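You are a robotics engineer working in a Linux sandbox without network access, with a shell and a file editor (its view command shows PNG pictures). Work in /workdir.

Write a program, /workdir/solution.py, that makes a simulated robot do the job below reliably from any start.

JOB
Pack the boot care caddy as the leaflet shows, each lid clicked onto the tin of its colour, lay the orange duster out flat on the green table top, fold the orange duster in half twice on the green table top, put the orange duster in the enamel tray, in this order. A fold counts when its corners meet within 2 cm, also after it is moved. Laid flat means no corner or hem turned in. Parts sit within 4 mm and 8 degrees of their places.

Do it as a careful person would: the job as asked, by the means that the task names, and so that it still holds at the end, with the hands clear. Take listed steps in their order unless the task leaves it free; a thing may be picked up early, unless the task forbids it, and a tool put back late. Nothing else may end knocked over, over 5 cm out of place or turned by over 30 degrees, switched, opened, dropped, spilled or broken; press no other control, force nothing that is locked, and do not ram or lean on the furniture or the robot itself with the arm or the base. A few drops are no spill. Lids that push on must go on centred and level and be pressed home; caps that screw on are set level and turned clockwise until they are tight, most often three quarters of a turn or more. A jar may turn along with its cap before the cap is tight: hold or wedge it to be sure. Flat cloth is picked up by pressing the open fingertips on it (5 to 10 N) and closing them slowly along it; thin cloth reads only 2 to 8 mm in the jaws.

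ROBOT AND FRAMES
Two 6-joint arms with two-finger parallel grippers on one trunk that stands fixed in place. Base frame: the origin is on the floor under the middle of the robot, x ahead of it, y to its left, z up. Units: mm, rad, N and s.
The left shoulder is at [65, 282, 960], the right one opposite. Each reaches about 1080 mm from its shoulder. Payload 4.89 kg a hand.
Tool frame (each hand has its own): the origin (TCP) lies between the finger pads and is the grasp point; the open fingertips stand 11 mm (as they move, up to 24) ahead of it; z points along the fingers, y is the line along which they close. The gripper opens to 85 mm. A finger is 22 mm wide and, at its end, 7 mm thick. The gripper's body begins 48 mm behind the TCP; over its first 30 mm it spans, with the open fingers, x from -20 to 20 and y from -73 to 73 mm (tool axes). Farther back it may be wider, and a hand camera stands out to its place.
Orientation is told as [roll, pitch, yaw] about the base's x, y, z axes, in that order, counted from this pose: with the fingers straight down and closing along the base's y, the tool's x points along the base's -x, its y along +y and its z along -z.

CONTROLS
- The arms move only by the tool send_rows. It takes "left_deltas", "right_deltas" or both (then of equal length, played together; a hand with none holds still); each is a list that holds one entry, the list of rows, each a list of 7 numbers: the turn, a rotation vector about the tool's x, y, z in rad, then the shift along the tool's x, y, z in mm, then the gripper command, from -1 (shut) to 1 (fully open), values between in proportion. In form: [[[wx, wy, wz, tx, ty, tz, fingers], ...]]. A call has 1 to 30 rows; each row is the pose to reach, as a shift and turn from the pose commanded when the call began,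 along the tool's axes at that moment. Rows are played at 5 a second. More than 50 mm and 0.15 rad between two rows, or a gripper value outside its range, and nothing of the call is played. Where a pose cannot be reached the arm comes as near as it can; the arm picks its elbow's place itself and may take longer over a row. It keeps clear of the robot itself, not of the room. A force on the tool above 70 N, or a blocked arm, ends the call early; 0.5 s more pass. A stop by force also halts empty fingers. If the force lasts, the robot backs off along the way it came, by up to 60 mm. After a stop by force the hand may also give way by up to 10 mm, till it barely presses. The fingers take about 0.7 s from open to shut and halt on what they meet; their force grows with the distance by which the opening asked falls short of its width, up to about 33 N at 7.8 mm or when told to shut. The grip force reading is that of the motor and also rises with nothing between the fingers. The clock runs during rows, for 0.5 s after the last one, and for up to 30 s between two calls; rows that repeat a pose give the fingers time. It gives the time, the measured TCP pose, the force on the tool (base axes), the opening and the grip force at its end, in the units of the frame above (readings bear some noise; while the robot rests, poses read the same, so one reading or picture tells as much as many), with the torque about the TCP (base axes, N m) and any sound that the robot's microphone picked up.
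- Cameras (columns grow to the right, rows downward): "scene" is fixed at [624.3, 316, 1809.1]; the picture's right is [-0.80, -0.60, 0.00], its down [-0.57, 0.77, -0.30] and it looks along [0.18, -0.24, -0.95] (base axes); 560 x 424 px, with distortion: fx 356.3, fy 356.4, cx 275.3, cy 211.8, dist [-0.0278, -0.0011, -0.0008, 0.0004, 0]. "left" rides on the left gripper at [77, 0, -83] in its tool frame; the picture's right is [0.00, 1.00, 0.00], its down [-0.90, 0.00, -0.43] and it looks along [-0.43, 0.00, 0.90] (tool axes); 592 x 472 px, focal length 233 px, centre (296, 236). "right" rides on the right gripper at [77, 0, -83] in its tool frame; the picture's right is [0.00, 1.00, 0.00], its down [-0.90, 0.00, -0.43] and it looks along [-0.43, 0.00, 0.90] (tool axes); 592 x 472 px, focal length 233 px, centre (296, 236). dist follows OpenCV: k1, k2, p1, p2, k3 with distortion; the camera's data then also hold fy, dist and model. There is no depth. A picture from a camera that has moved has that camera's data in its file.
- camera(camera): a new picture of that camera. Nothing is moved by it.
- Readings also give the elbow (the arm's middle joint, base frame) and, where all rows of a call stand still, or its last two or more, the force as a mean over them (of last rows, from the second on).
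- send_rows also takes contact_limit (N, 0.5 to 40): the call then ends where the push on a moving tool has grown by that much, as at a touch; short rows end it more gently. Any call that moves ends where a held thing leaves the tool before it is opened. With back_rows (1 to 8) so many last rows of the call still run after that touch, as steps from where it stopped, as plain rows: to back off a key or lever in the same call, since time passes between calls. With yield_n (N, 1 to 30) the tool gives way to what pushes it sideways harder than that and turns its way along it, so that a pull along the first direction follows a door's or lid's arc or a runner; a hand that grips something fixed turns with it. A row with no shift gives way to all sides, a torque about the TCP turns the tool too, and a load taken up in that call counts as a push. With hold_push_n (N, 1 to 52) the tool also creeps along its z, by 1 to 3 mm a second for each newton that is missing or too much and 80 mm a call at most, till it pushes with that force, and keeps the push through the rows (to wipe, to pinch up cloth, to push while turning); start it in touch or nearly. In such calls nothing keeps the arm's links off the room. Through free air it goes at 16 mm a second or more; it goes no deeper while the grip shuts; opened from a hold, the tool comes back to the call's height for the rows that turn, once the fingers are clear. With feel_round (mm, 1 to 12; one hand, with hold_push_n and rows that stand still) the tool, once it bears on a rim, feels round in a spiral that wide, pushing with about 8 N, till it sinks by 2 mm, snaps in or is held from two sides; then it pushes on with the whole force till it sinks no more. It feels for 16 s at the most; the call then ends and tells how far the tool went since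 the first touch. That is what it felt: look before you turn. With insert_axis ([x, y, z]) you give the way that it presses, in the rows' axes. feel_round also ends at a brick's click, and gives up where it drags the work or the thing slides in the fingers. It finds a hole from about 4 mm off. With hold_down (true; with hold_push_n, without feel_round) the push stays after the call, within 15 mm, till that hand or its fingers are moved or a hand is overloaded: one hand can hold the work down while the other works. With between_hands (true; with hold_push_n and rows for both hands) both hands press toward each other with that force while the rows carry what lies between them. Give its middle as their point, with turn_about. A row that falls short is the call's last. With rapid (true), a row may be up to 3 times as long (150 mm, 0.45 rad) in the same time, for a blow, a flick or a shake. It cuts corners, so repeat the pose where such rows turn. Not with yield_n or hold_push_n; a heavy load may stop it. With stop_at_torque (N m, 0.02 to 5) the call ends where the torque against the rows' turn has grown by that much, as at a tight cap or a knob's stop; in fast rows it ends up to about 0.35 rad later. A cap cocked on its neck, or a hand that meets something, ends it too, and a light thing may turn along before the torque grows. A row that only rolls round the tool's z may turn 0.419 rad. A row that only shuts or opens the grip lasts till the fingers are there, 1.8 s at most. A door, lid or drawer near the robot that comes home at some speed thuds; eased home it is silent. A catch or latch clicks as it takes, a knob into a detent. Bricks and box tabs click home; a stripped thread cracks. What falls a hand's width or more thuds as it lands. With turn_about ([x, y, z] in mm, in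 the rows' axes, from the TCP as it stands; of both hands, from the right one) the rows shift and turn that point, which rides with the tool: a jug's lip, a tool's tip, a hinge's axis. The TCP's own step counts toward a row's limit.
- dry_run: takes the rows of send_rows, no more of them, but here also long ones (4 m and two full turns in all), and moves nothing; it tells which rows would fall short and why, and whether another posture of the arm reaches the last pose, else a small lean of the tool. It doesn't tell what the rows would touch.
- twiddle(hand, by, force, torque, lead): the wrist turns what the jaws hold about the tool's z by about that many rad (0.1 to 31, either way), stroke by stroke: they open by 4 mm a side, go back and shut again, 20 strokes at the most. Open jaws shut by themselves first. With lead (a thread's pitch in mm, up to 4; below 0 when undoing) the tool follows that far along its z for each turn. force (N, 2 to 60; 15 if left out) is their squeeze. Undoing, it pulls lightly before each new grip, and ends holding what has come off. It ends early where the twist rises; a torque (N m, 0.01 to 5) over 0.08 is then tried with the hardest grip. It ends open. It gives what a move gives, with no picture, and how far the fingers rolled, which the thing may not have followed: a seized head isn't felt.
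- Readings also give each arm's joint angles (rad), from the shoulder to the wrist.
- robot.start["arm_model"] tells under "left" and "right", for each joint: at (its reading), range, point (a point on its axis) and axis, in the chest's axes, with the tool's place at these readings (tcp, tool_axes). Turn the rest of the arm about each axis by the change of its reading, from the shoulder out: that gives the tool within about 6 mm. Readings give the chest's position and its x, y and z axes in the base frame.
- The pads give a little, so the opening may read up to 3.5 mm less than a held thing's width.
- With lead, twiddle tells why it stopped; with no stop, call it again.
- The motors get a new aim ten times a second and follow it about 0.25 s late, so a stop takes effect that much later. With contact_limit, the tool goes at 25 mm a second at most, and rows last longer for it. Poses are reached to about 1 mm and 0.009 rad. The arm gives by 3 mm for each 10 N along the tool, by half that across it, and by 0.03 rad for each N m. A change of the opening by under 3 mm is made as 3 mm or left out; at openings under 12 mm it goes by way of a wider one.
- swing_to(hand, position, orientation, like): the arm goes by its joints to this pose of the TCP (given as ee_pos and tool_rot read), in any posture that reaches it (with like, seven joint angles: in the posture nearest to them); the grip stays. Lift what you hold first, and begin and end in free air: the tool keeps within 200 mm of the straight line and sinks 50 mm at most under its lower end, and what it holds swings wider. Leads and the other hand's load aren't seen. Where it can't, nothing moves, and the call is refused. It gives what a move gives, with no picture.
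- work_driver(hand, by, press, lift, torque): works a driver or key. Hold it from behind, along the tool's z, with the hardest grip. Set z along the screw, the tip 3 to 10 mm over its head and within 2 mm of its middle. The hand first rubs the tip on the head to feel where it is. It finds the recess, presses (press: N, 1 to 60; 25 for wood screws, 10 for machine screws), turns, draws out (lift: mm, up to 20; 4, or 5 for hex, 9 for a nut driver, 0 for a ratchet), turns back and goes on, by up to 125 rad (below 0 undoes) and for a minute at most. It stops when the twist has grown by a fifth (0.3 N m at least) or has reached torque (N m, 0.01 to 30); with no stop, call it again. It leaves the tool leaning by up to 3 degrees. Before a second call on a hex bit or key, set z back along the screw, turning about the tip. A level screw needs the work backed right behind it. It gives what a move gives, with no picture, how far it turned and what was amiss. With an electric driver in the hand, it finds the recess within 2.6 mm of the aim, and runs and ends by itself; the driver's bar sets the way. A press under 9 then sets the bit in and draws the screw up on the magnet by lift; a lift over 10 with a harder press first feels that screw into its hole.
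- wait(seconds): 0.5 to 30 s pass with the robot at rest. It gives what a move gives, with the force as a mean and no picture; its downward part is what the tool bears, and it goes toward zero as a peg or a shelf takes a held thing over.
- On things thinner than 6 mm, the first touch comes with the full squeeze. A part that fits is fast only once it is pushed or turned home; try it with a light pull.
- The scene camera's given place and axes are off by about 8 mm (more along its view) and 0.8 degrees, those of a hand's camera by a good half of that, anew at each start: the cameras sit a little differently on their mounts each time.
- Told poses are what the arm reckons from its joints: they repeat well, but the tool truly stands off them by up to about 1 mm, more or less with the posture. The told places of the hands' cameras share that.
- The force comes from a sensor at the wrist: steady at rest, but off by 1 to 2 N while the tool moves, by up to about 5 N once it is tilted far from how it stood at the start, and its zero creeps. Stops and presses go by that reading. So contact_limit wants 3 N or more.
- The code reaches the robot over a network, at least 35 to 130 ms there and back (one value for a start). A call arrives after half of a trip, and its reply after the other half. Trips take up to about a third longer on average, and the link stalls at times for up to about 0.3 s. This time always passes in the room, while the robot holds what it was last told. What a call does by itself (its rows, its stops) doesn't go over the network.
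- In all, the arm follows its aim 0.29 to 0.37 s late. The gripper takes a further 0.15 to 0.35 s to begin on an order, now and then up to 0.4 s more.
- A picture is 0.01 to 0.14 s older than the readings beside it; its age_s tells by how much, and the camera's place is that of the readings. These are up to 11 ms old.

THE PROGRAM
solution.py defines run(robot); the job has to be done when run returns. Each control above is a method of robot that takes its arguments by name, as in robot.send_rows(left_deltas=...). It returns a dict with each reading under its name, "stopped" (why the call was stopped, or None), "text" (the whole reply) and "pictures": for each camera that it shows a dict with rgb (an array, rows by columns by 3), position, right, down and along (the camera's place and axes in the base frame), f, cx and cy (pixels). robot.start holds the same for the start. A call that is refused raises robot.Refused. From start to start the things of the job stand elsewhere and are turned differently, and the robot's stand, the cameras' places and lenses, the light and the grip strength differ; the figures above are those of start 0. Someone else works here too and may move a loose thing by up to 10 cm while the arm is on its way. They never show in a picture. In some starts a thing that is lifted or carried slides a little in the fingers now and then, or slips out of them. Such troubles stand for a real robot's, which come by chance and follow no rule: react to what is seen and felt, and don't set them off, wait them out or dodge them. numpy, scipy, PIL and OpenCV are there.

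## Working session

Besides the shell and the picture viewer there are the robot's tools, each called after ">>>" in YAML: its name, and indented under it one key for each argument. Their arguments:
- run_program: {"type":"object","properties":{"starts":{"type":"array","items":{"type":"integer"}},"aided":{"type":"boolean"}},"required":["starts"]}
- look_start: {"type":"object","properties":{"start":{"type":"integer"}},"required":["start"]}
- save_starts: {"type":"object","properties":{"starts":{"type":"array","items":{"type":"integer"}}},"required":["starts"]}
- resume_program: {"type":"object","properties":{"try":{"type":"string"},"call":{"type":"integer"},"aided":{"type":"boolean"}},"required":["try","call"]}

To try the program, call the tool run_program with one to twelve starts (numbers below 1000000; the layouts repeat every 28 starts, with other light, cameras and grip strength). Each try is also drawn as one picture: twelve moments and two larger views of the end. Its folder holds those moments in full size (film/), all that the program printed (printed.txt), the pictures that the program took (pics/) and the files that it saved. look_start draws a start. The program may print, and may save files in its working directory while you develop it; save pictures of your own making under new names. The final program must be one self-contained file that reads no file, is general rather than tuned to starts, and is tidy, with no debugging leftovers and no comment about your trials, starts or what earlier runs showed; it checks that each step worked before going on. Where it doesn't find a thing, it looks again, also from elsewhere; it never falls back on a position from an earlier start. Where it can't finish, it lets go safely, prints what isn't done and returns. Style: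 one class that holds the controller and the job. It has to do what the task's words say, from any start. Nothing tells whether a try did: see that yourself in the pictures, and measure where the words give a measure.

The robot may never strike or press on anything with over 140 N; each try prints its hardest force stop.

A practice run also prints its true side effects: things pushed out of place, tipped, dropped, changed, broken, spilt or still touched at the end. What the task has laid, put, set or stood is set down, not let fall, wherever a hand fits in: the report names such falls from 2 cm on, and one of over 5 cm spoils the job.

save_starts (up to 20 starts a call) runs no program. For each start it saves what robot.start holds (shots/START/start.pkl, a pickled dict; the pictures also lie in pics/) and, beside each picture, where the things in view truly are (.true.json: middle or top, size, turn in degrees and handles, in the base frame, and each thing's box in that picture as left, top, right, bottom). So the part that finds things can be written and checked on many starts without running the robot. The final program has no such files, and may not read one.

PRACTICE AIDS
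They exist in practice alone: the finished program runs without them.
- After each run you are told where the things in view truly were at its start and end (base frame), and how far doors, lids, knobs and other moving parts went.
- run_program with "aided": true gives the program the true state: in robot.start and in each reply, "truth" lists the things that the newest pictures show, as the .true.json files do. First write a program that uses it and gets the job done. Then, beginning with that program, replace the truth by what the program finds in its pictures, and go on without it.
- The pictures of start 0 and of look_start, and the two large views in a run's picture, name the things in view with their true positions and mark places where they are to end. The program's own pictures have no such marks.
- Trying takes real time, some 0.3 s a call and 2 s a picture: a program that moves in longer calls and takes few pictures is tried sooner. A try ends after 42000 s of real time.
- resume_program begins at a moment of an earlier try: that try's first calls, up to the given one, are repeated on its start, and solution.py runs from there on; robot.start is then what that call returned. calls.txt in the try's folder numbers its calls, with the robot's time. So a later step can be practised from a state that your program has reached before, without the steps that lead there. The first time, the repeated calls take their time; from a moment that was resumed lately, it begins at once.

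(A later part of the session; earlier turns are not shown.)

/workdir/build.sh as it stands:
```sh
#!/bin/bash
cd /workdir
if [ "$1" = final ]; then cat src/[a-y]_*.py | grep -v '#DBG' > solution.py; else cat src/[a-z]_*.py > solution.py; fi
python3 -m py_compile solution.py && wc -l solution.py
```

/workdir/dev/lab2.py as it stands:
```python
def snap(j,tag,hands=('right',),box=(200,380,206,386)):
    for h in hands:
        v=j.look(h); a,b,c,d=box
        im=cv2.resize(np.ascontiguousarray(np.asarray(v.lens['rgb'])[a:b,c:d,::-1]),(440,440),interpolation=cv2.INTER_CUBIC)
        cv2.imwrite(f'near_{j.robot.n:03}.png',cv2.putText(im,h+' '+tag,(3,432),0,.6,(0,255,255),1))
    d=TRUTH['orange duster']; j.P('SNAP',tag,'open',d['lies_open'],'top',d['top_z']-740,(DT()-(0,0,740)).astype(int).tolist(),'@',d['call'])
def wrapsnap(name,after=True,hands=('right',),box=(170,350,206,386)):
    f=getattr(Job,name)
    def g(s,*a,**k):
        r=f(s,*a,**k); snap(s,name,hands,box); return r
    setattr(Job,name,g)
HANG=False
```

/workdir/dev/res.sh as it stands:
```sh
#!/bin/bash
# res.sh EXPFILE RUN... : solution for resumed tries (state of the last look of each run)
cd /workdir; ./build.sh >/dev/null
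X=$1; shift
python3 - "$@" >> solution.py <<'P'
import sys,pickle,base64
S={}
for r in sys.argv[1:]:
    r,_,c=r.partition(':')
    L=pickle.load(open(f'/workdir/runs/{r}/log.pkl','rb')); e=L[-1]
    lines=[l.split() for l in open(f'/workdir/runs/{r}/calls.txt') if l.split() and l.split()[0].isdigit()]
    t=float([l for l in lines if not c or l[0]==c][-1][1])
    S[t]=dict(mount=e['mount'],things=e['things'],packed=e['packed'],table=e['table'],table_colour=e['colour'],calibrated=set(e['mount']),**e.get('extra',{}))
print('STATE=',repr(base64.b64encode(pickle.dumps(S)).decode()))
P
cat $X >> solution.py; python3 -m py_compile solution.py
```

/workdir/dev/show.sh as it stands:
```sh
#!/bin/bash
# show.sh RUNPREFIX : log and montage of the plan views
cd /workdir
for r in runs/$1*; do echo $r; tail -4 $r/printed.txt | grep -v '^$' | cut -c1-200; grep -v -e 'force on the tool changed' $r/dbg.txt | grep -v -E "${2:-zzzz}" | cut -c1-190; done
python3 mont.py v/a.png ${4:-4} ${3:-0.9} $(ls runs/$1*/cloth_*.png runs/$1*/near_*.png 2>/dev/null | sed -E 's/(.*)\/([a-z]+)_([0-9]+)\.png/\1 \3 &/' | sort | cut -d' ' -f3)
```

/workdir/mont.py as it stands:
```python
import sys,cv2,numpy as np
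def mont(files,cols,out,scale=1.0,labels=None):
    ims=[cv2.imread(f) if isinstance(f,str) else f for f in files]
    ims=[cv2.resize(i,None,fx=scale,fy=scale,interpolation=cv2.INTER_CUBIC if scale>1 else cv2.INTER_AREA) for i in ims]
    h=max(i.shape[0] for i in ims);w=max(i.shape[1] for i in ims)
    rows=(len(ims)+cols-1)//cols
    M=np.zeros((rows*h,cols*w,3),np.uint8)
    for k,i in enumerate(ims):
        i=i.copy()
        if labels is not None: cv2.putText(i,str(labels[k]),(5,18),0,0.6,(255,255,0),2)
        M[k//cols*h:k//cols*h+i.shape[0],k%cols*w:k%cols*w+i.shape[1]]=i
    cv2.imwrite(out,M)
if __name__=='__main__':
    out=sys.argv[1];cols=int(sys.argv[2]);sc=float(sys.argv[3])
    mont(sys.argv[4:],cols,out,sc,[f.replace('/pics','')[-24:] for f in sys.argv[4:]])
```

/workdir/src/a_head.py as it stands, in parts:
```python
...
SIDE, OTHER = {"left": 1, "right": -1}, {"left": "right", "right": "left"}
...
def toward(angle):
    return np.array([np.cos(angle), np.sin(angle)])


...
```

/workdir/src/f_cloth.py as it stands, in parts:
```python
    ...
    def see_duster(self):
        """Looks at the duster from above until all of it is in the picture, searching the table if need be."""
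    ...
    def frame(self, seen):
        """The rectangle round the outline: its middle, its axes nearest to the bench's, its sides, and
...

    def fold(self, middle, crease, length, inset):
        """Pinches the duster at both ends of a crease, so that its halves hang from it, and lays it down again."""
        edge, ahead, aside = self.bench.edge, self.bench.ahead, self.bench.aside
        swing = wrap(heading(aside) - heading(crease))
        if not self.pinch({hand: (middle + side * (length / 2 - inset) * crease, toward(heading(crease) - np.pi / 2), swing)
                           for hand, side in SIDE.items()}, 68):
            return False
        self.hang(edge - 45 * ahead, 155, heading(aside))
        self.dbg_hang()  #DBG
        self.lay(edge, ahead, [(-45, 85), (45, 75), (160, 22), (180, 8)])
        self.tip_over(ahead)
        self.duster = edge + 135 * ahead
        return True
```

```bash
cd /workdir && cat src/d_survey.py src/e_caddy.py
```

```text
    # ---------------------------------------------------------------- looking round

    def look(self, camera):
        return self.prepare(camera, self.robot.camera(camera=camera)["pictures"][camera])

    def look_at(self, hand, target, distance, twist=0.0, opening=None):
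        """Takes a picture of a place from above, with the hand twisted so far from the arm's heading."""
        bearing = self.posture(hand, (target, tool_axes(0)))[1]
        outward = spin(bearing)[:, 1]
        for lean in np.radians(np.arange(0, 60, 4)):
            axes = turn(-lean * outward) @ tool_axes(bearing + twist)
            pose = target - axes @ (distance * np.array([-0.17, 0, 0.985]) + LENS), axes
            pose = raised(pose, max(TABLE + 135 - pose[0][2], 0))
            if self.reaches(hand, pose, 5):
                break
        while self.table and self.room(pose, 85, {}) < 25:
            pose = pose[0] - 10 * self.table.axes[:, 1], pose[1]
        self.travel(hand, pose, TABLE + 135, opening=opening, settle=2)
        return self.look(hand)

    def bare_table(self, views, places):
        """Where any of the views shows the green of the table."""
        bare = np.zeros(places.shape[:2], bool)
        for view in views:
            tone, shown = self.plan_view(view, places, TABLE)
            green = shown & (self.likeness(tone, "table") > 0.8)
            bare |= ndimage.binary_opening(green, iterations=2)
        return bare

    def map_table(self, views):
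        """Finds the table top as a rectangle, its second axis pointing to the back, where the caddy stands."""
        places = self.grid((700, 0), 900, 5)
        labels, count = ndimage.label(ndimage.binary_closing(self.bare_table(views, places), iterations=2))
        if not count:
            return
        spots = places[labels == 1 + np.argmax(np.bincount(labels.ravel())[1:])]
        _, (first, second), degrees = cv2.minAreaRect(spots.astype(np.float32))
        axes = spin(np.radians(degrees + 90 * (second > first)))
        middle = np.median(spots, 0)
        behind = self.things[CADDY][0][:2] - middle if CADDY in self.things else middle
        axes = axes @ spin(np.pi * (behind @ axes[:2, 1] < 0))
        low, high = np.percentile(spots @ axes[:2, :2], (0.05, 99.95), axis=0)
        if CADDY in self.things:
            low[1] = np.percentile(spots @ axes[:2, 1], 0.7)
            high[1] = low[1] + TABLE_DEPTH
        self.table = SimpleNamespace(axes=axes, low=low, high=high, back=high[1])

    def on_table(self, place, margin=0):
        if self.table is None:
            return True
        local = (place @ self.table.axes)[:2]
        return bool(np.all(local > self.table.low - margin) and np.all(local < self.table.high + margin))

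    def calibrate(self, hand, sightings):
        """Finds how a hand's camera sits on its mount from things that it saw from several sides."""
        groups = []
        for name, fit in sightings:
            group = next((g for g in groups if g[0] == name and np.linalg.norm(g[1][0].pose[0] - fit.pose[0]) < 22
                          and (name != CADDY or g[1][0].pose[1][:, 0] @ fit.pose[1][:, 0] > 0.99)), None)
            if group:
                group[1].append(fit)
            else:
                groups.append((name, [fit]))

        def misfit(values):
            errors = [values[:3] / 20, values[3:6] / 0.04]
            for (name, fits), (dx, dy, yaw) in zip(groups, values[6:].reshape(-1, 3)):
                errors.append([0.01 * yaw])
                for fit in fits:
                    axes = spin(yaw) @ fits[0].pose[1] if name == CADDY else fit.pose[1]
                    points = fits[0].pose[0] + (dx, dy, 0) + fit.local @ axes.T
                    pixels = self.project(fit.view, points, self.camera_pose(fit.view, values[:6]))
                    errors.append(fit.trust * np.sum((pixels - fit.pixels) * fit.normals, 1))
            return np.concatenate(errors)

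        start = np.concatenate([self.mount.get(hand, np.zeros(6)), np.zeros(3 * len(groups))])
        for scale in (2.0, 0.4):
            start = least_squares(misfit, start, loss="cauchy", f_scale=scale, x_scale="jac", max_nfev=15).x
        self.mount[hand] = start[:6]

    def find_caddy(self, views):
        """Goes to look at the likeliest places of the caddy until it is seen well."""
        guesses = [guess for view in views for guess in self.guess_blocks(view, CADDY, (700, 0), 700)
                   if self.on_table(guess[1])]
        places = [guess[1] for guess in sorted(guesses, key=lambda guess: -guess[0])]
        tried = []
        for place in places[:6] + self.table_spots():
            if any(np.linalg.norm(place - other) < 90 for other in tried):
                continue
            tried.append(place)
            hand = "left" if place[1] > 0 else "right"
            view = self.look_at(hand, place, 290, opening=85)
            fits = []
            for depth in (0, -7, 7, -14, 14, -21, 21):
                self.mount[hand] = np.array([0, 0, depth, 0, 0, 0], float)
                self.aim(view)
                fits += [(fit, self.mount[hand]) for fit in self.detect(view, [CADDY], place, 300).values()]
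                if fits and fits[-1][0].merit > 0.9:
                    break
            fit, self.mount[hand] = max(fits, key=lambda pair: pair[0].merit, default=(None, np.zeros(6)))
            self.aim(view)
            if fit and fit.merit > 0.68:
                self.things[CADDY] = fit.pose
                return view
        return None

    def table_spots(self):
        """Places from which the table within the arms' reach can be searched."""
        spots = [at((x, y), TABLE) for y in range(-600, 700, 200) for x in range(350, 1000, 200)]
        return [spot for spot in spots if self.on_table(spot, 30)]

    def survey(self):
        """Finds the table, the caddy and its parts, and calibrates the camera of the hand that packs."""
        views = [self.prepare(camera, picture) for camera, picture in self.state["pictures"].items()]
        self.map_table(views)
        first = self.find_caddy(views)
        if first is None:
            return False
        hand = self.packer = "left" if self.things[CADDY][0][1] > 0 else "right"
        self.park(OTHER[hand])
        views.append(first)
        self.map_table(views)
        along, backward = self.table.axes[:, 0], self.table.axes[:, 1]
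        caddy = self.things[CADDY][0]
        front = caddy + backward * (self.table.low[1] + 150 - caddy @ backward)
        inward = along * np.sign((self.table.low[0] + self.table.high[0]) / 2 - caddy @ along)
        for shift, twist in ((0, 1.4), (230, 0.0), (100, -1.4)):
            views.append(self.look_at(hand, front + shift * inward, 270, twist))
        self.map_table(views)
        own = [view for view in views if view.camera == hand]
        for _ in range(2):
            sightings = []
            for view in own:
                self.aim(view)
                sightings += self.detect(view, [CADDY, *SEATS], front + 100 * inward + 80 * backward, 400).items()
            self.calibrate(hand, [(name, fit) for name, fit in sightings
                                  if shape_of(name) in ("caddy", "lid", "tin") and fit.merit > 0.65])
            self.calibrated.add(hand)
        for name, fit in sorted(sightings, key=lambda sighting: sighting[1].merit * sighting[1].shown):
            self.things[name] = fit.pose
        for name in SEATS:
            if name not in self.things:
                self.search(name)
        return True

    def update(self, view, centre, reach, wanted):
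        """Brings the places of the loose parts up to date from a view; tells whether it shows the wanted one."""
        found = self.detect(view, [name for name in SEATS if name not in self.packed], centre, reach)
        for name, fit in found.items():
            if fit.shown > 0.7 if name == wanted else fit.shown > 0.9 and fit.merit > 0.75:
                self.things[name] = fit.pose
        return wanted in found and found[wanted].shown > 0.7

    def search(self, name):
        """Looks over the table for a part, beginning where it or the caddy was last seen."""
        last = self.things.pop(name, self.things[CADDY])[0]
        spots = sorted(self.table_spots(), key=lambda spot: np.linalg.norm(spot - last))
        for spot in [at(last, TABLE)] + spots[:8]:
            if self.update(self.look_at(self.packer, spot, 270, opening=85), spot, 300, name):
                return True
        return False

    # ---------------------------------------------------------------- packing the caddy

    def seat(self, name):
        return compose(self.things[CADDY], (np.array(SEATS[name], float), np.eye(3)))

    @staticmethod
    def hold(shape, pitch, shift):
        """The tool's pose in the frame of a part that it grips at this pitch, so far from its middle."""
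        axes = tool_axes(0, pitch)
        tip = np.array([shift + 6 * np.tan(pitch), 0, GRIP_HEIGHT[shape] + 11 * abs(np.sin(pitch))])
        return tip - fingertip(2 * SIZE[shape][1]) * axes[:, 2], axes

    def best_turn(self, name, pose, hold, spare, lift, rolls=(0,)):
        """The turn of a part about its upright axis, and its roll, that suit the hand best at this pose."""
        hand, shape = self.packer, shape_of(name)
        others = {other: place for other, place in self.things.items() if other != name}
        best = None
        for yaw in np.radians(np.arange(0, 360, 180 if shape == "brush" else 12)):
            for roll in rolls:
                twist = spin(yaw) @ turn((roll, 0, 0))
                tool = compose((pose[0], pose[1] @ twist), hold)
                if self.reaches(hand, tool, 3) and self.reaches(hand, raised(tool, lift), 3):
                    room = self.room(tool, 2 * SIZE[shape][1] + spare, others)
                    cost = (160 * abs(roll) + 1.5 * abs(self.posture(hand, tool)[2])
                            - 0.4 * min(room, 15) - 5 * min(room - 1.5, 0))
                    if best is None or cost < best.cost:
                        best = SimpleNamespace(cost=cost, twist=twist, roll=roll, room=room, tool=tool)
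                    break
        return best

    def plan(self, name):
        """Chooses how to hold a part so that the hand reaches, and has room at, both ends of its way."""
        shape = shape_of(name)
        rolls = np.radians(sorted(np.arange(-18, 19, 1.5), key=abs)) if shape == "brush" else (0,)
        pitches = np.radians(sorted(np.arange(-30, 31, 5), key=abs))
        best = None
        for pitch, shift in itertools.product(pitches, (0, -12, 12, -24, 24) if shape == "brush" else (0,)):
            cost = 20 * abs(pitch) + 0.1 * abs(shift)
            if best and cost - 10 > best.cost:
                continue
            hold = self.hold(shape, pitch, shift)
            put = self.best_turn(name, self.seat(name), hold, 5, 28, rolls)
            take = put and self.best_turn(name, self.things[name], hold, 12, 40, rolls[:13])
            if take and (best is None or cost + put.cost + take.cost < best.cost):
                best = SimpleNamespace(cost=cost + put.cost + take.cost, hold=hold, put=put, take=take)
        return best

    def take(self, name):
        """Picks a part up from the table; gives the plan by which it is held."""
        hand, shape = self.packer, shape_of(name)
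        width, height = 2 * SIZE[shape][1], SIZE[shape][2]
        for _ in range(4):
            if name not in self.things and not self.search(name):
                return None
            plan, before = self.plan(name), self.things[name]
            if plan is None:
                return None
            opening = width + np.clip(8 + plan.take.room, 7, 16)
            over = raised(plan.take.tool, 92 - GRIP_HEIGHT[shape])
            self.travel(hand, over, over[0][2], opening=opening, settle=2)
            if not self.update(self.look(hand), before[0], 170, name):
                self.search(name)
                continue
            plan = self.plan(name)
            if plan is None or np.linalg.norm(self.things[name][0] - before[0]) > 25:
                continue
            tool = plan.take.tool
            opening = width + np.clip(8 + plan.take.room, 7, 16)
            self.travel(hand, raised(tool, max(height, 34) + 8 - GRIP_HEIGHT[shape]), over[0][2] - 3,
                        opening=opening, settle=1)
            if not self.move(hand, tool, contact_limit=5):
                self.grip(hand, 0)
                if abs(self.width(hand) - width + 0.5) < 3:
                    return plan
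                self.grip(hand, opening)
            self.move(hand, raised(self.pose(hand), 80))
        return None

    def holds(self, name):
        return abs(self.width(self.packer) - 2 * SIZE[shape_of(name)][1] + 0.5) < 4

    def carry_height(self, name, goal):
        """The level of a carried part's foot that takes it and the hand over all that stands on its way."""
        start, level = self.pose(self.packer)[0], TABLE + 62
        for other, (position, _) in self.things.items():
            gap = min(np.linalg.norm((start + share * (goal - start) - position)[:2]) for share in np.linspace(0, 1, 30))
            if other != name and gap < 130:
                level = max(level, position[2] + SIZE[shape_of(other)][2] + 12)
        return level

    def see_in_hand(self, view, name, held):
        """Where a held part sits in the tool's frame, as it may have slid or tipped between the pads."""
        tool = self.pose(self.packer)
        expected = compose(tool, held)
        lengthwise, closing, upright = expected[1].T

        def shift(direction, size):
            return (*size * direction, 0, 0, 0)

        def tip(size):
            return (*np.cross(upright * SIZE[shape_of(name)][2], size * closing), *size * closing)

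        firm = self.fit(view, name, expected, [shift(lengthwise, 2.5)], slight=[shift(closing, 2)])
        loose = [self.fit(view, name, expected, [shift(lengthwise, size), shift(upright, size), tip(0.03 * size)],
                          slight=[shift(closing, 2)]) for size in (3, 7, 14)]
        fit = min(filter(None, loose), key=lambda fit: fit.error, default=None)
        self.dbg_hand(name, view, firm, fit, expected)  #DBG
        if firm and (fit is None or firm.error < fit.error + (0.35 if name == "black brush" else 0.15)):
            fit = firm
        return compose(invert(tool), fit.pose) if fit and fit.support > 0.6 else None

    def see_caddy(self, view, others):
        """Brings the caddy's pose up to date from a view; tells how far it had moved."""
        before = self.things[CADDY]
        fit = self.fit(view, CADDY, before, self.level_freedoms("caddy", 6), others)
        if not fit or fit.support < 0.7:
            fit = self.detect(view, [CADDY], before[0], 260).get(CADDY)
        self.dbg_caddy(view, fit)  #DBG
        if not fit or fit.support < 0.7:
            return None
        self.things[CADDY] = fit.pose
        self.things.update({name: self.seat(name) for name in self.packed})
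        return np.linalg.norm(fit.pose[0] - before[0]) + 100 * np.linalg.norm(fit.pose[1][:, 0] - before[1][:, 0])

    def over_seat(self, name, plan, held, height):
        """The tool pose that has a held part's foot so high over its seat, as upright as the arm can make it."""
        position, axes = self.seat(name)
        planned = axes @ plan.put.twist @ plan.hold[1]
        tipped = Rotation.from_matrix(axes @ plan.put.twist @ held[1].T @ planned.T).as_rotvec()
        for share in (1, 0.75, 0.5, 0.25, 0) if np.linalg.norm(tipped) > 0.05 else (0,):
            tool = turn(share * tipped) @ planned
            pose = position - tool @ held[0], tool
            if self.reaches(self.packer, raised(pose, 20)):
                break
        return raised(pose, height)

    def sight_seat(self, name, plan, held):
        """Hovers over a part's seat until the caddy is seen to stand still; gives how the part is held."""
        hand = self.packer
        for attempt in range(5):
            seat = self.seat(name)[0]
            over = self.over_seat(name, plan, held, TABLE + 62 - seat[2])
            level = self.carry_height(name, seat) + plan.hold[0][2]
            self.travel(hand, over, level, settle=2)
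            for rise in (0, 70, 160):
                if rise:
                    self.move(hand, raised(over, rise), settle=2)
                if not self.holds(name):
                    return None
                view = self.look(hand)
                held = held if rise else self.see_in_hand(view, name, held) or held
                others = {other: pose for other, pose in self.things.items() if other != CADDY}
                moved = self.see_caddy(view, {**others, name: compose(self.pose(hand), held)})
                if moved is not None:
                    break
            if moved is None or moved < 12:
                break
        return held

    def put(self, name, plan):
        """Carries the held part to its seat, sets it in and lets go."""
        hand, shape = self.packer, shape_of(name)
        held, depth = invert(plan.hold), 8 if shape == "lid" else 14
        del self.things[name]
        for _ in range(4):
            held = self.sight_seat(name, plan, held)
            if held is None:
                return False
            home = self.over_seat(name, plan, held, 0)
            for _ in range(2):
                self.move(hand, raised(home, depth + 4 + 14 * abs(plan.put.roll)), settle=1)
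            self.move(hand, raised(home, -3), contact_limit=6)
            self.dbg('touch', name, self.pose(hand)[0] - home[0])  #DBG
            if self.pose(hand)[0][2] - home[0][2] > depth / 2 and self.holds(name):
                self.press(hand, 12, 5, feel_round=5)
                self.dbg('felt', name, self.pose(hand)[0] - home[0])  #DBG
                self.move(hand, raised(self.pose(hand), home[0][2] - 3 - self.pose(hand)[0][2]), contact_limit=6)
                self.dbg('touch', name, self.pose(hand)[0] - home[0])  #DBG
            if self.pose(hand)[0][2] - home[0][2] < depth / 2:
                break
        else:
            return False
        self.grip(hand, 2 * SIZE[shape][1] + np.clip(3 + plan.put.room, 5, 10))
        self.move(hand, raised(self.pose(hand), 30 if shape == "lid" else 60))
        return True

    def click(self, name):
        """Presses a lid home on its tin with the shut fingertips."""
        hand, axes = self.packer, self.pose(self.packer)[1]
        lowest = fingertip(0) * axes[:, 2] - 9 * np.clip(10 * axes[2, 0], -1, 1) * axes[:, 0]
        top = self.seat(name)[0] + SIZE["lid"][2] * UP - lowest, axes
        self.move(hand, raised(top, 25), opening=0, settle=3)
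        self.move(hand, raised(top, -3), contact_limit=5)
        self.dbg('on lid', name, self.pose(hand)[0] - top[0])  #DBG
        for _ in range(2):
            if not self.snapped():
                self.press(hand, 52, 8)
                self.dbg('pressed', name, self.pose(hand)[0] - top[0])  #DBG
        self.move(hand, raised(top, 50))
        return self.snapped()

    def snapped(self):
        return any("snap" in sound or "click" in sound for sound in self.heard)

    def sits(self, name):
        """Looks whether a part stands in its seat."""
        seat = self.seat(name)
        view = self.look_at(self.packer, seat[0] + 20 * UP, 190, opening=85)
        others = {other: pose for other, pose in self.things.items() if other != CADDY}
        self.see_caddy(view, {**others, name: seat})
        seat = self.seat(name)
        fit = self.fit(view, name, seat, self.level_freedoms(shape_of(name), 2), others)
        self.dbg_sits(name, view, fit, others)  #DBG
        return True

    def pack(self):
        for name in SEATS:
            for _ in range(3):
                plan = self.take(name)
                self.dbg_plan(name, plan)  #DBG
                self.heard.clear()
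                if plan and self.put(name, plan) and (shape_of(name) != "lid" or self.click(name)) and self.sits(name):
                    self.packed.append(name)
                    self.things[name] = self.seat(name)
                    break
            else:
                return False
        return True
```

View /workdir/v/a.png

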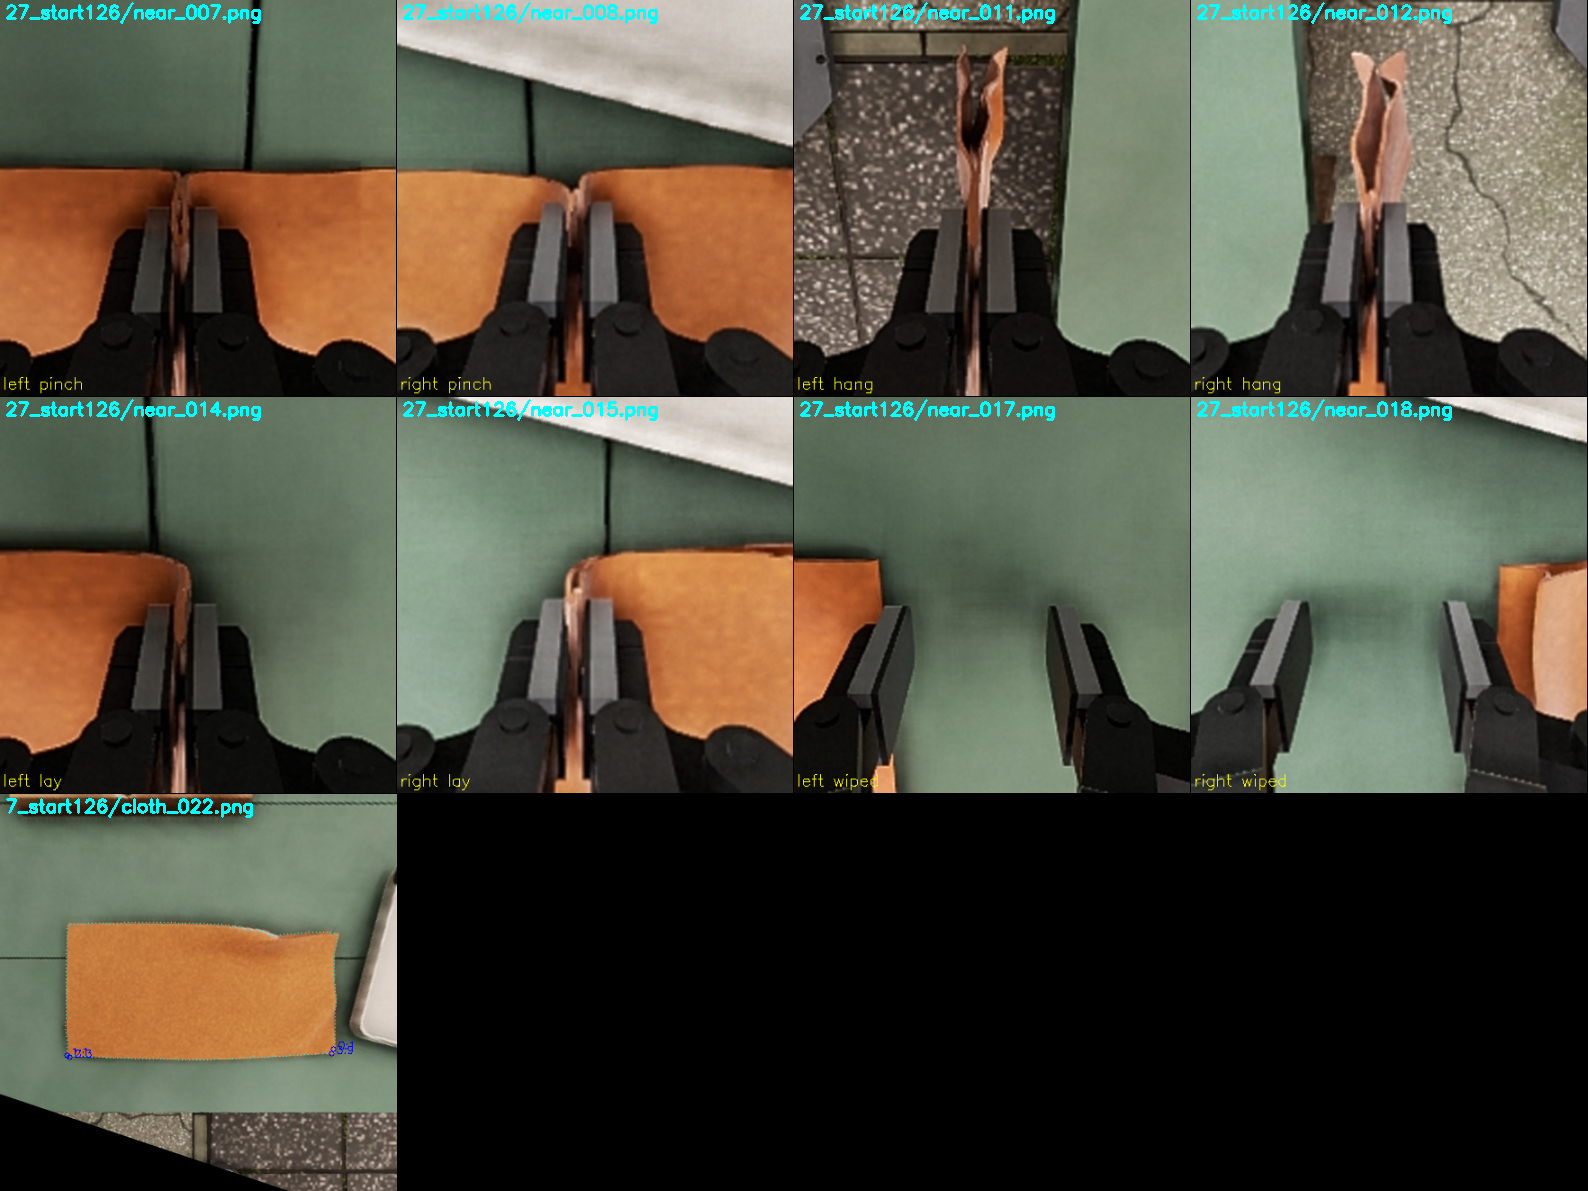

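```bash
cd /workdir && cat runs/027*/dbg.txt | cut -c1-220; ls runs; nproc; cat runs/025*/dbg.txt | cut -c1-220
```

```text
  0 t=476 r=0 stance {'left': (-89, 0), 'right': (91, 0)} 3
  5 t=487 r=14 pressed
  6 t=493 r=38 pinched left tip [748.3 185.  740.8] F [ 0.8 -1.3  6.6] w 2.4 | right tip [751.7 -72.7 740.5] F [-1.  -0.1  6.8] w 3.2 |
  8 t=493 r=40 SNAP pinch open 0.79 top 30.0 [[866, -88, 3], [862, 207, 8], [633, 203, 1], [634, -89, 8]] @ 8
 12 t=497 r=66 SNAP hang open 0.1 top 185.0 [[557, -83, 41], [557, 205, 39], [537, 207, 39], [535, -84, 39]] @ 12
 13 t=501 r=87 laid left tip [770.8 187.9 749.1] F [ 0.6 -0.7  0.2] w 2.4 | right tip [770.6 -69.2 748.9] F [ 0.1 -0.1  1.1] w 3.2 |
 15 t=501 r=89 SNAP lay open 0.44 top 38.0 [[663, -89, 1], [655, 208, 1], [654, 205, 3], [657, -86, 9]] @ 15
 18 t=504 r=101 SNAP wiped open 0.5 top 23.0 [[662, -88, 1], [655, 208, 1], [653, 205, 3], [657, -86, 9]] @ 18
 22 t=512 r=110 CLOTH area 43492 centre [725.3  62.1] cut False open 0.5 top 763.0 [[662, -88, 741], [655, 208, 741], [653, 205, 743], [657, -86, 749]] @ 22
 22 t=512 r=110 frame [726.1  58.6] -0.8 153 302 fill 0.943 miss [10.8 11.   5.3  5.8]
003_start0
004_start8
006_start15
006_start43
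007_start0
007_start16
007_start26
007_start27
007_start5
007_start6
008_start113
008_start114
008_start115
008_start116
008_start119
008_start121
008_start122
008_start123
008_start124
008_start125
008_start126
008_start133
009_start113
010_start113
011_start113
012_start10
012_start11
012_start15
012_start16
012_start2
012_start21
012_start23
012_start25
012_start26
012_start4
012_start6
012_start7
013_start1
013_start11
013_start23
013_start25
014_start115
015_start126
016_start126
017_start126
018_start126
019_start126
020_start126
021_start126
022_start126
023_start126
024_start126
025_start126
026_start126
027_start126
2
  2 t=477 r=226 CLOTH area 87137 centre [746.9  56.8] cut True open 0.99 top 750.0 [[895, -82, 748], [894, 204, 750], [599, 201, 741], [602, -90, 748]] @ 2
  4 t=479 r=229 CLOTH area 87317 centre [746.8  57.2] cut False open 0.99 top 750.0 [[895, -82, 748], [894, 204, 750], [599, 201, 741], [602, -90, 748]] @ 4
  4 t=479 r=229 frame [749.5  55.8] 0.6 306 298 fill 0.958 miss [ 6.9  5.6 10.5  2.3]
  4 t=479 r=229 FLAT True
  4 t=479 r=229 frame [749.5  55.8] 0.6 306 298 fill 0.958 miss [ 6.9  5.6 10.5  2.3]
  4 t=479 r=229 stance {'left': (-89, 0), 'right': (91, 0)} 3
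  9 t=490 r=247 pressed
   [10 t=491.8] stopped in row 3 (left hand): the held thing left the tool; the commanded pose is now the measured one
 11 t=502 r=320 pinched left tip [749.7 184.3 740.9] F [-0.8  0.   5.9] w 3.2 | right tip [752.2 -72.8 740.6] F [-0.4 -0.6  6. ] w 3.5 |
 14 t=506 r=344 hang left tip [544.8 188.4 895.9] F [ 0.5 -0.2  0.1] w 3.2 | right tip [544.5 -69.2 893.7] F [ 0.6 -0.1  0.1] w 3.5 |
 14 t=506 r=344 CLOTH None open 0.1 top 925.0 [[552, -81, 779], [556, 207, 779], [536, 208, 778], [531, -83, 778]] @ 14
 15 t=510 r=361 laid left tip [770.7 188.6 747.8] F [0.1 0.1 0.3] w 3.2 | right tip [770.3 -69.  748.7] F [ 0.3 -0.8  0.5] w 3.5 |
 20 t=520 r=380 CLOTH area 43222 centre [723.5  63.5] cut False open 0.5 top 764.0 [[657, -86, 741], [654, 210, 741], [653, 207, 743], [655, -85, 748]] @ 20
 20 t=520 r=380 frame [724.5  59.7] -0.8 152 302 fill 0.942 miss [10.6 11.1  4.8  5.5]
 20 t=520 r=380 stance {'left': (-1, -25), 'right': (-1, 25)} 40
 25 t=532 r=397 pressed
 26 t=541 r=447 pinched left tip [768.8  58.9 745.3] F [-1.4  0.3  7.6] w 4.1 | right tip [682.1  60.9 744.8] F [ 2.7 -0.4  8.4] w 12.7 |
 29 t=547 r=488 hang left tip [545.1 103.8 894.8] F [ 0.5 -1.3  0.5] w 4.1 | right tip [544.6  16.1 894. ] F [-1.2  1.4  0.6] w 4.1 |
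 29 t=547 r=488 CLOTH None open 0.07 top 922.0 [[544, 16, 761], [549, -10, 773], [532, -10, 777], [560, -12, 788]] @ 29
 30 t=550 r=512 laid left tip [770.2 103.7 749.3] F [ 0.5 -2.   2.7] w 4.1 | right tip [770.9  15.8 751.3] F [-2.3  1.3  4.9] w 4.1 |
 35 t=563 r=543 CLOTH area 23700 centre [766.4  50.6] cut False open 0.26 top 765.0 [[695, -14, 741], [701, -30, 741], [701, -28, 746], [723, -36, 741]] @ 35
 35 t=563 r=543 frame [765.2  50.1] 8.7 159 157 fill 0.949 miss [ 8.1 11.6  2.5  5.3]
```

```bash
cd /workdir && python3 - <<'E'
import re
s=open('src/f_cloth.py').read()
s=s.replace("def fold(self, middle, crease, length, inset):","def fold(self, middle, crease, length, inset, opening=68):").replace("for hand, side in SIDE.items()}, 68):","for hand, side in SIDE.items()}, opening):")
open('src/f_cloth.py','w').write(s)
E
cat > dev/x9.tmpl <<'E'
def experiment(j):
    wrapsnap('pinch',hands=('left','right'),box=(200,320,236,356))
    j.fold(np.array([747.3,57.5]),toward(np.radians(90.5)),294,INSET,OPEN)
    s=j.see_duster(); f=j.frame(s)
E
cat > dev/x.sh <<'E'
#!/bin/bash
# x.sh TEMPLATE RUN:call 'python assignments'
cd /workdir; (cat dev/lab2.py; echo "$3"; cat dev/$1.tmpl) > dev/cur.py; dev/res.sh dev/cur.py $2
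E
chmod +x dev/x.sh; dev/x.sh x9 024_start126:266 'INSET=20; OPEN=56'; cat runs/024_start126/dbg.txt | tail -3 | cut -c1-200
```

```text
 35 t=487 r=262 pressed
   [36 t=489.4] stopped in row 4 (left hand): the held thing left the tool; the commanded pose is now the measured one
 36 t=489 r=277 pinched left tip [748.3 184.8 737.1] F [-0.1 -0.4 -0.5] w 57.5 | right tip [751.5 -73.  737.2] F [0.1 0.  3.4] w 52.1 |
```

>>> resume_program:
  try: "024_start126"
  call: 266
  aided: true

```text
start 126: the program ran to its end; ended at 517 s after 16 calls; force stops 0; side effects: none; picture: runs/028_start126/film.png
truly, at the start (base frame, mm): boot care caddy middle [928.0, 141.0, 753.0], turned 104.0 degrees; black polish tin middle [721.0, 298.0, 757.0], turned 11.0 degrees; red polish tin middle [651.0, 220.0, 757.0], turned -103.0 degrees; green polish tin middle [751.0, 393.0, 757.0], turned -97.0 degrees; black shoe brush middle [749.0, 178.0, 757.0], turned -101.0 degrees; yellow shoe brush middle [862.0, 367.0, 757.0], turned -79.0 degrees; leather oil bottle middle [796.0, 82.0, 777.0], turned 53.0 degrees; black tin lid middle [649.0, 427.0, 746.0], turned -14.0 degrees; red tin lid middle [637.0, 298.0, 746.0], turned -176.0 degrees; green tin lid middle [675.0, 57.0, 746.0], turned -166.0 degrees; orange duster middle [956.0, -359.0, 762.0], its own corners [[1018.0, -285.0, 744.0], [1033.0, -343.0, 749.0], [842.0, -368.0, 741.0], [925.0, -268.0, 747.0]], 26% lying open; green table top top [850.0, -260.0, 740.0], turned -90.0 degrees; tray top [745.0, -221.0, 744.0], turned -105.0 degrees; enamel tray middle [745.0, -221.0, 752.0], turned -105.0 degrees
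truly, at the end (base frame, mm): boot care caddy middle [980.0, 133.0, 753.0], turned 90.0 degrees; black polish tin middle [957.0, 42.0, 769.0], turned -20.0 degrees; red polish tin middle [958.0, 108.0, 769.0], turned -132.0 degrees; green polish tin middle [958.0, 177.0, 769.0], turned -128.0 degrees; black shoe brush middle [1014.0, 70.0, 769.0], turned 90.0 degrees; yellow shoe brush middle [1015.0, 196.0, 769.0], turned -90.0 degrees; leather oil bottle middle [958.0, 237.0, 789.0], turned -2.0 degrees; black tin lid middle [957.0, 42.0, 783.0], turned -55.0 degrees; red tin lid middle [958.0, 108.0, 783.0], turned 142.0 degrees; green tin lid middle [958.0, 177.0, 783.0], turned -179.0 degrees; orange duster middle [734.0, 58.0, 743.0], its own corners [[659.0, -90.0, 741.0], [670.0, 205.0, 741.0], [692.0, 217.0, 743.0], [653.0, -73.0, 748.0]], 51% lying open; green table top top [850.0, -260.0, 740.0], turned -90.0 degrees; tray top [745.0, -221.0, 744.0], turned -105.0 degrees; enamel tray middle [745.0, -221.0, 752.0], turned -105.0 degrees
```

```bash
cd /workdir && dev/show.sh 028 'stance|pressed' 0.8 3
```

```text
runs/028_start126
  6 t=498 r=101 pinched left tip [746.9 184.6 741. ] F [ 0.2 -1.5  5.8] w 3.2 | right tip [748.9 -69.1 740.6] F [-0.8 -0.2  5.8] w 4.1 |
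  8 t=498 r=103 SNAP pinch open 0.82 top 24.0 [[865, -90, 3], [866, 203, 9], [627, 202, 1], [632, -90, 7]] @ 8
 11 t=506 r=174 laid left tip [769.6 186.5 747.5] F [ 0.3 -0.5  0.5] w 3.2 | right tip [769.7 -67.1 748.3] F [1.1 0.1 0.3] w 4.1 |
 16 t=516 r=203 CLOTH area 43939 centre [733.6  61.7] cut False open 0.51 top 764.0 [[659, -90, 741], [670, 205, 741], [692, 217, 743], [653, -73, 748]] @ 16
 16 t=516 r=203 frame [735.4  58.8] -4.8 155 312 fill 0.911 miss [14.3 15.8 13.7 16.8]
```

View /workdir/v/a.png

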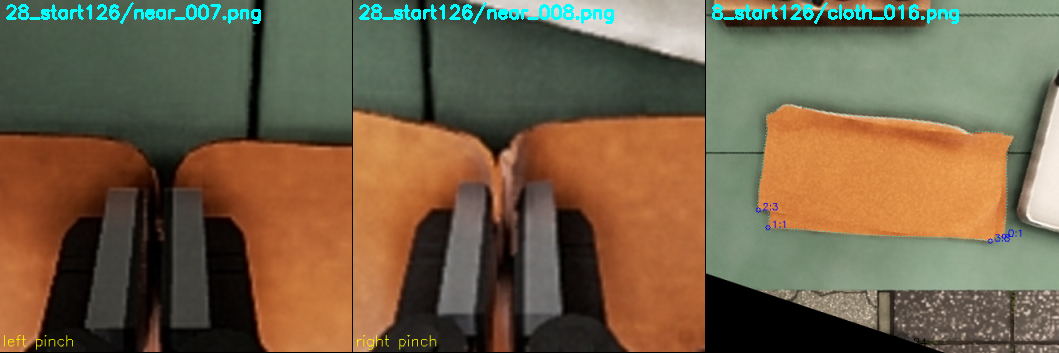

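```bash
cd /workdir && dev/x.sh x9 024_start126:266 'INSET=20; OPEN=82'
```

```text
(no output)
```

>>> resume_program:
  try: "024_start126"
  call: 266
  aided: true

```text
start 126: the program ran to its end; ended at 517 s after 16 calls; force stops 0; side effects: none; picture: runs/029_start126/film.png
truly, at the start (base frame, mm): boot care caddy middle [928.0, 141.0, 753.0], turned 104.0 degrees; black polish tin middle [721.0, 298.0, 757.0], turned 11.0 degrees; red polish tin middle [651.0, 220.0, 757.0], turned -103.0 degrees; green polish tin middle [751.0, 393.0, 757.0], turned -97.0 degrees; black shoe brush middle [749.0, 178.0, 757.0], turned -101.0 degrees; yellow shoe brush middle [862.0, 367.0, 757.0], turned -79.0 degrees; leather oil bottle middle [796.0, 82.0, 777.0], turned 53.0 degrees; black tin lid middle [649.0, 427.0, 746.0], turned -14.0 degrees; red tin lid middle [637.0, 298.0, 746.0], turned -176.0 degrees; green tin lid middle [675.0, 57.0, 746.0], turned -166.0 degrees; orange duster middle [956.0, -359.0, 762.0], its own corners [[1018.0, -285.0, 744.0], [1033.0, -343.0, 749.0], [842.0, -368.0, 741.0], [925.0, -268.0, 747.0]], 26% lying open; green table top top [850.0, -260.0, 740.0], turned -90.0 degrees; tray top [745.0, -221.0, 744.0], turned -105.0 degrees; enamel tray middle [745.0, -221.0, 752.0], turned -105.0 degrees
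truly, at the end (base frame, mm): boot care caddy middle [980.0, 133.0, 753.0], turned 90.0 degrees; black polish tin middle [957.0, 42.0, 769.0], turned -20.0 degrees; red polish tin middle [958.0, 108.0, 769.0], turned -132.0 degrees; green polish tin middle [958.0, 177.0, 769.0], turned -128.0 degrees; black shoe brush middle [1014.0, 70.0, 769.0], turned 90.0 degrees; yellow shoe brush middle [1015.0, 196.0, 769.0], turned -90.0 degrees; leather oil bottle middle [958.0, 237.0, 789.0], turned -2.0 degrees; black tin lid middle [957.0, 42.0, 783.0], turned -55.0 degrees; red tin lid middle [958.0, 108.0, 783.0], turned 142.0 degrees; green tin lid middle [958.0, 177.0, 783.0], turned -179.0 degrees; orange duster middle [722.0, 58.0, 743.0], its own corners [[659.0, -90.0, 741.0], [654.0, 207.0, 741.0], [653.0, 204.0, 743.0], [656.0, -87.0, 749.0]], 49% lying open; green table top top [850.0, -260.0, 740.0], turned -90.0 degrees; tray top [745.0, -221.0, 744.0], turned -105.0 degrees; enamel tray middle [745.0, -221.0, 752.0], turned -105.0 degrees
```

```bash
cd /workdir && dev/show.sh 029 'stance|pressed' 0.8 3
```

```text
runs/029_start126
  6 t=497 r=75 pinched left tip [746.8 184.8 740.9] F [ 1.  -1.7  4.8] w 2.4 | right tip [748.8 -69.1 740.5] F [-0.7 -1.1  6.2] w 4.1 |
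  8 t=497 r=77 SNAP pinch open 0.79 top 29.0 [[864, -89, 3], [861, 206, 9], [632, 203, 1], [634, -89, 8]] @ 8
 11 t=505 r=125 laid left tip [770.1 185.7 748. ] F [ 0.1 -0.2  0. ] w 2.4 | right tip [770.7 -66.8 749. ] F [ 0.4 -0.2  0.1] w 4.1 |
 16 t=516 r=147 CLOTH area 43351 centre [723.9  60.5] cut False open 0.49 top 763.0 [[659, -90, 741], [654, 207, 741], [653, 204, 743], [656, -87, 749]] @ 16
 16 t=516 r=147 frame [724.1  56.8] -1.3 152 302 fill 0.945 miss [13.   9.3  5.2  5.4]
```

View /workdir/v/a.png

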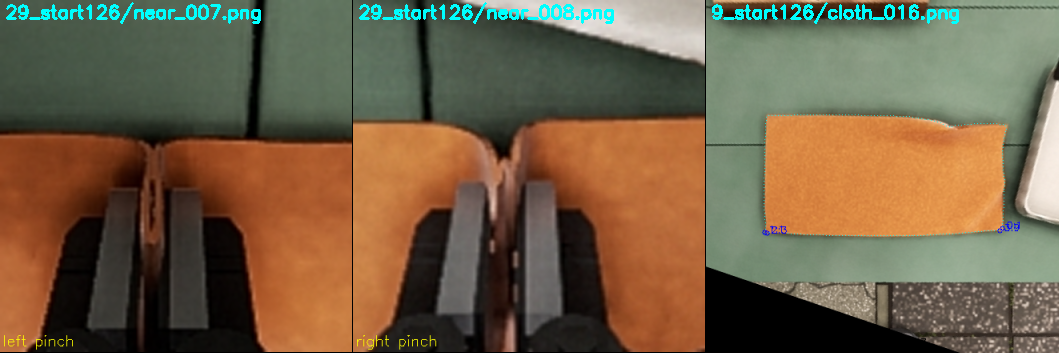

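```bash
cd /workdir && dev/x.sh x9 024_start126:266 'INSET=33; OPEN=76'
```

```text
(no output)
```

>>> resume_program:
  try: "024_start126"
  call: 266
  aided: true

```text
start 126: the program ran to its end; ended at 526 s after 16 calls; force stops 0; side effects: none; picture: runs/030_start126/film.png
truly, at the start (base frame, mm): boot care caddy middle [928.0, 141.0, 753.0], turned 104.0 degrees; black polish tin middle [721.0, 298.0, 757.0], turned 11.0 degrees; red polish tin middle [651.0, 220.0, 757.0], turned -103.0 degrees; green polish tin middle [751.0, 393.0, 757.0], turned -97.0 degrees; black shoe brush middle [749.0, 178.0, 757.0], turned -101.0 degrees; yellow shoe brush middle [862.0, 367.0, 757.0], turned -79.0 degrees; leather oil bottle middle [796.0, 82.0, 777.0], turned 53.0 degrees; black tin lid middle [649.0, 427.0, 746.0], turned -14.0 degrees; red tin lid middle [637.0, 298.0, 746.0], turned -176.0 degrees; green tin lid middle [675.0, 57.0, 746.0], turned -166.0 degrees; orange duster middle [956.0, -359.0, 762.0], its own corners [[1018.0, -285.0, 744.0], [1033.0, -343.0, 749.0], [842.0, -368.0, 741.0], [925.0, -268.0, 747.0]], 26% lying open; green table top top [850.0, -260.0, 740.0], turned -90.0 degrees; tray top [745.0, -221.0, 744.0], turned -105.0 degrees; enamel tray middle [745.0, -221.0, 752.0], turned -105.0 degrees
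truly, at the end (base frame, mm): boot care caddy middle [980.0, 133.0, 753.0], turned 90.0 degrees; black polish tin middle [957.0, 42.0, 769.0], turned -20.0 degrees; red polish tin middle [958.0, 108.0, 769.0], turned -132.0 degrees; green polish tin middle [958.0, 177.0, 769.0], turned -128.0 degrees; black shoe brush middle [1014.0, 70.0, 769.0], turned 90.0 degrees; yellow shoe brush middle [1015.0, 196.0, 769.0], turned -90.0 degrees; leather oil bottle middle [958.0, 237.0, 789.0], turned -2.0 degrees; black tin lid middle [957.0, 42.0, 783.0], turned -55.0 degrees; red tin lid middle [958.0, 108.0, 783.0], turned 142.0 degrees; green tin lid middle [958.0, 177.0, 783.0], turned -179.0 degrees; orange duster middle [723.0, 57.0, 742.0], its own corners [[657.0, -89.0, 741.0], [653.0, 206.0, 741.0], [653.0, 203.0, 743.0], [655.0, -88.0, 748.0]], 51% lying open; green table top top [850.0, -260.0, 740.0], turned -90.0 degrees; tray top [745.0, -221.0, 744.0], turned -105.0 degrees; enamel tray middle [745.0, -221.0, 752.0], turned -105.0 degrees
```

```bash
cd /workdir && dev/x.sh x9 024_start126:266 'INSET=7; OPEN=76'
```

```text
(no output)
```

>>> resume_program:
  try: "024_start126"
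  call: 266
  aided: true

```text
start 126: the program ran to its end; ended at 519 s after 16 calls; force stops 0; side effects: none; picture: runs/031_start126/film.png
truly, at the start (base frame, mm): boot care caddy middle [928.0, 141.0, 753.0], turned 104.0 degrees; black polish tin middle [721.0, 298.0, 757.0], turned 11.0 degrees; red polish tin middle [651.0, 220.0, 757.0], turned -103.0 degrees; green polish tin middle [751.0, 393.0, 757.0], turned -97.0 degrees; black shoe brush middle [749.0, 178.0, 757.0], turned -101.0 degrees; yellow shoe brush middle [862.0, 367.0, 757.0], turned -79.0 degrees; leather oil bottle middle [796.0, 82.0, 777.0], turned 53.0 degrees; black tin lid middle [649.0, 427.0, 746.0], turned -14.0 degrees; red tin lid middle [637.0, 298.0, 746.0], turned -176.0 degrees; green tin lid middle [675.0, 57.0, 746.0], turned -166.0 degrees; orange duster middle [956.0, -359.0, 762.0], its own corners [[1018.0, -285.0, 744.0], [1033.0, -343.0, 749.0], [842.0, -368.0, 741.0], [925.0, -268.0, 747.0]], 26% lying open; green table top top [850.0, -260.0, 740.0], turned -90.0 degrees; tray top [745.0, -221.0, 744.0], turned -105.0 degrees; enamel tray middle [745.0, -221.0, 752.0], turned -105.0 degrees
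truly, at the end (base frame, mm): boot care caddy middle [980.0, 133.0, 753.0], turned 90.0 degrees; black polish tin middle [957.0, 42.0, 769.0], turned -20.0 degrees; red polish tin middle [958.0, 108.0, 769.0], turned -132.0 degrees; green polish tin middle [958.0, 177.0, 769.0], turned -128.0 degrees; black shoe brush middle [1014.0, 70.0, 769.0], turned 90.0 degrees; yellow shoe brush middle [1015.0, 196.0, 769.0], turned -90.0 degrees; leather oil bottle middle [958.0, 237.0, 789.0], turned -2.0 degrees; black tin lid middle [957.0, 42.0, 783.0], turned -55.0 degrees; red tin lid middle [958.0, 108.0, 783.0], turned 142.0 degrees; green tin lid middle [958.0, 177.0, 783.0], turned -179.0 degrees; orange duster middle [720.0, 59.0, 743.0], its own corners [[656.0, -87.0, 741.0], [656.0, 209.0, 741.0], [654.0, 206.0, 743.0], [655.0, -87.0, 747.0]], 46% lying open; green table top top [850.0, -260.0, 740.0], turned -90.0 degrees; tray top [745.0, -221.0, 744.0], turned -105.0 degrees; enamel tray middle [745.0, -221.0, 752.0], turned -105.0 degrees
```

```bash
cd /workdir && dev/show.sh '03[01]' 'stance|pressed' 0.8 3
```

```text
runs/030_start126
  6 t=507 r=103 pinched left tip [746.8 171.5 740.7] F [0.6 0.4 6.2] w 2.4 | right tip [748.1 -55.5 740.3] F [-0.7 -0.9  6.1] w 2.7 |
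  8 t=507 r=105 SNAP pinch open 0.78 top 30.0 [[861, -86, 7], [860, 205, 9], [632, 203, 1], [635, -89, 7]] @ 8
 11 t=515 r=157 laid left tip [770.2 172.4 747.6] F [-0.1  0.  -0.1] w 2.4 | right tip [770.3 -54.7 748.5] F [ 0.4 -0.5 -1. ] w 2.4 |
 16 t=526 r=180 CLOTH area 44851 centre [726.9  56.9] cut False open 0.51 top 751.0 [[657, -89, 741], [653, 206, 741], [653, 203, 743], [655, -88, 748]] @ 16
 16 t=526 r=180 frame [726.2  56.1] 0.3 153 302 fill 0.973 miss [6.2 8.2 3.1 4.2]
runs/031_start126
  6 t=500 r=88 pinched left tip [746.4 197.2 740.6] F [-0.4  0.3  6.1] w 4.1 | right tip [749.  -82.6 740.5] F [-0.6 -0.5  5.6] w 4.1 |
  8 t=500 r=90 SNAP pinch open 0.8 top 25.0 [[864, -90, 2], [861, 206, 8], [631, 203, 1], [634, -90, 7]] @ 8
 11 t=509 r=141 laid left tip [770.5 199.6 748.1] F [0.1 0.  0. ] w 4.1 | right tip [769.7 -80.  748.6] F [ 0.9  0.7 -0.2] w 4.1 |
 16 t=519 r=162 CLOTH area 40768 centre [718.8  58.9] cut False open 0.46 top 756.0 [[656, -87, 741], [656, 209, 741], [654, 206, 743], [655, -87, 747]] @ 16
 16 t=519 r=162 frame [718.2  58.2] -0.2 141 306 fill 0.948 miss [10.5  3.5  2.7  8.6]
```

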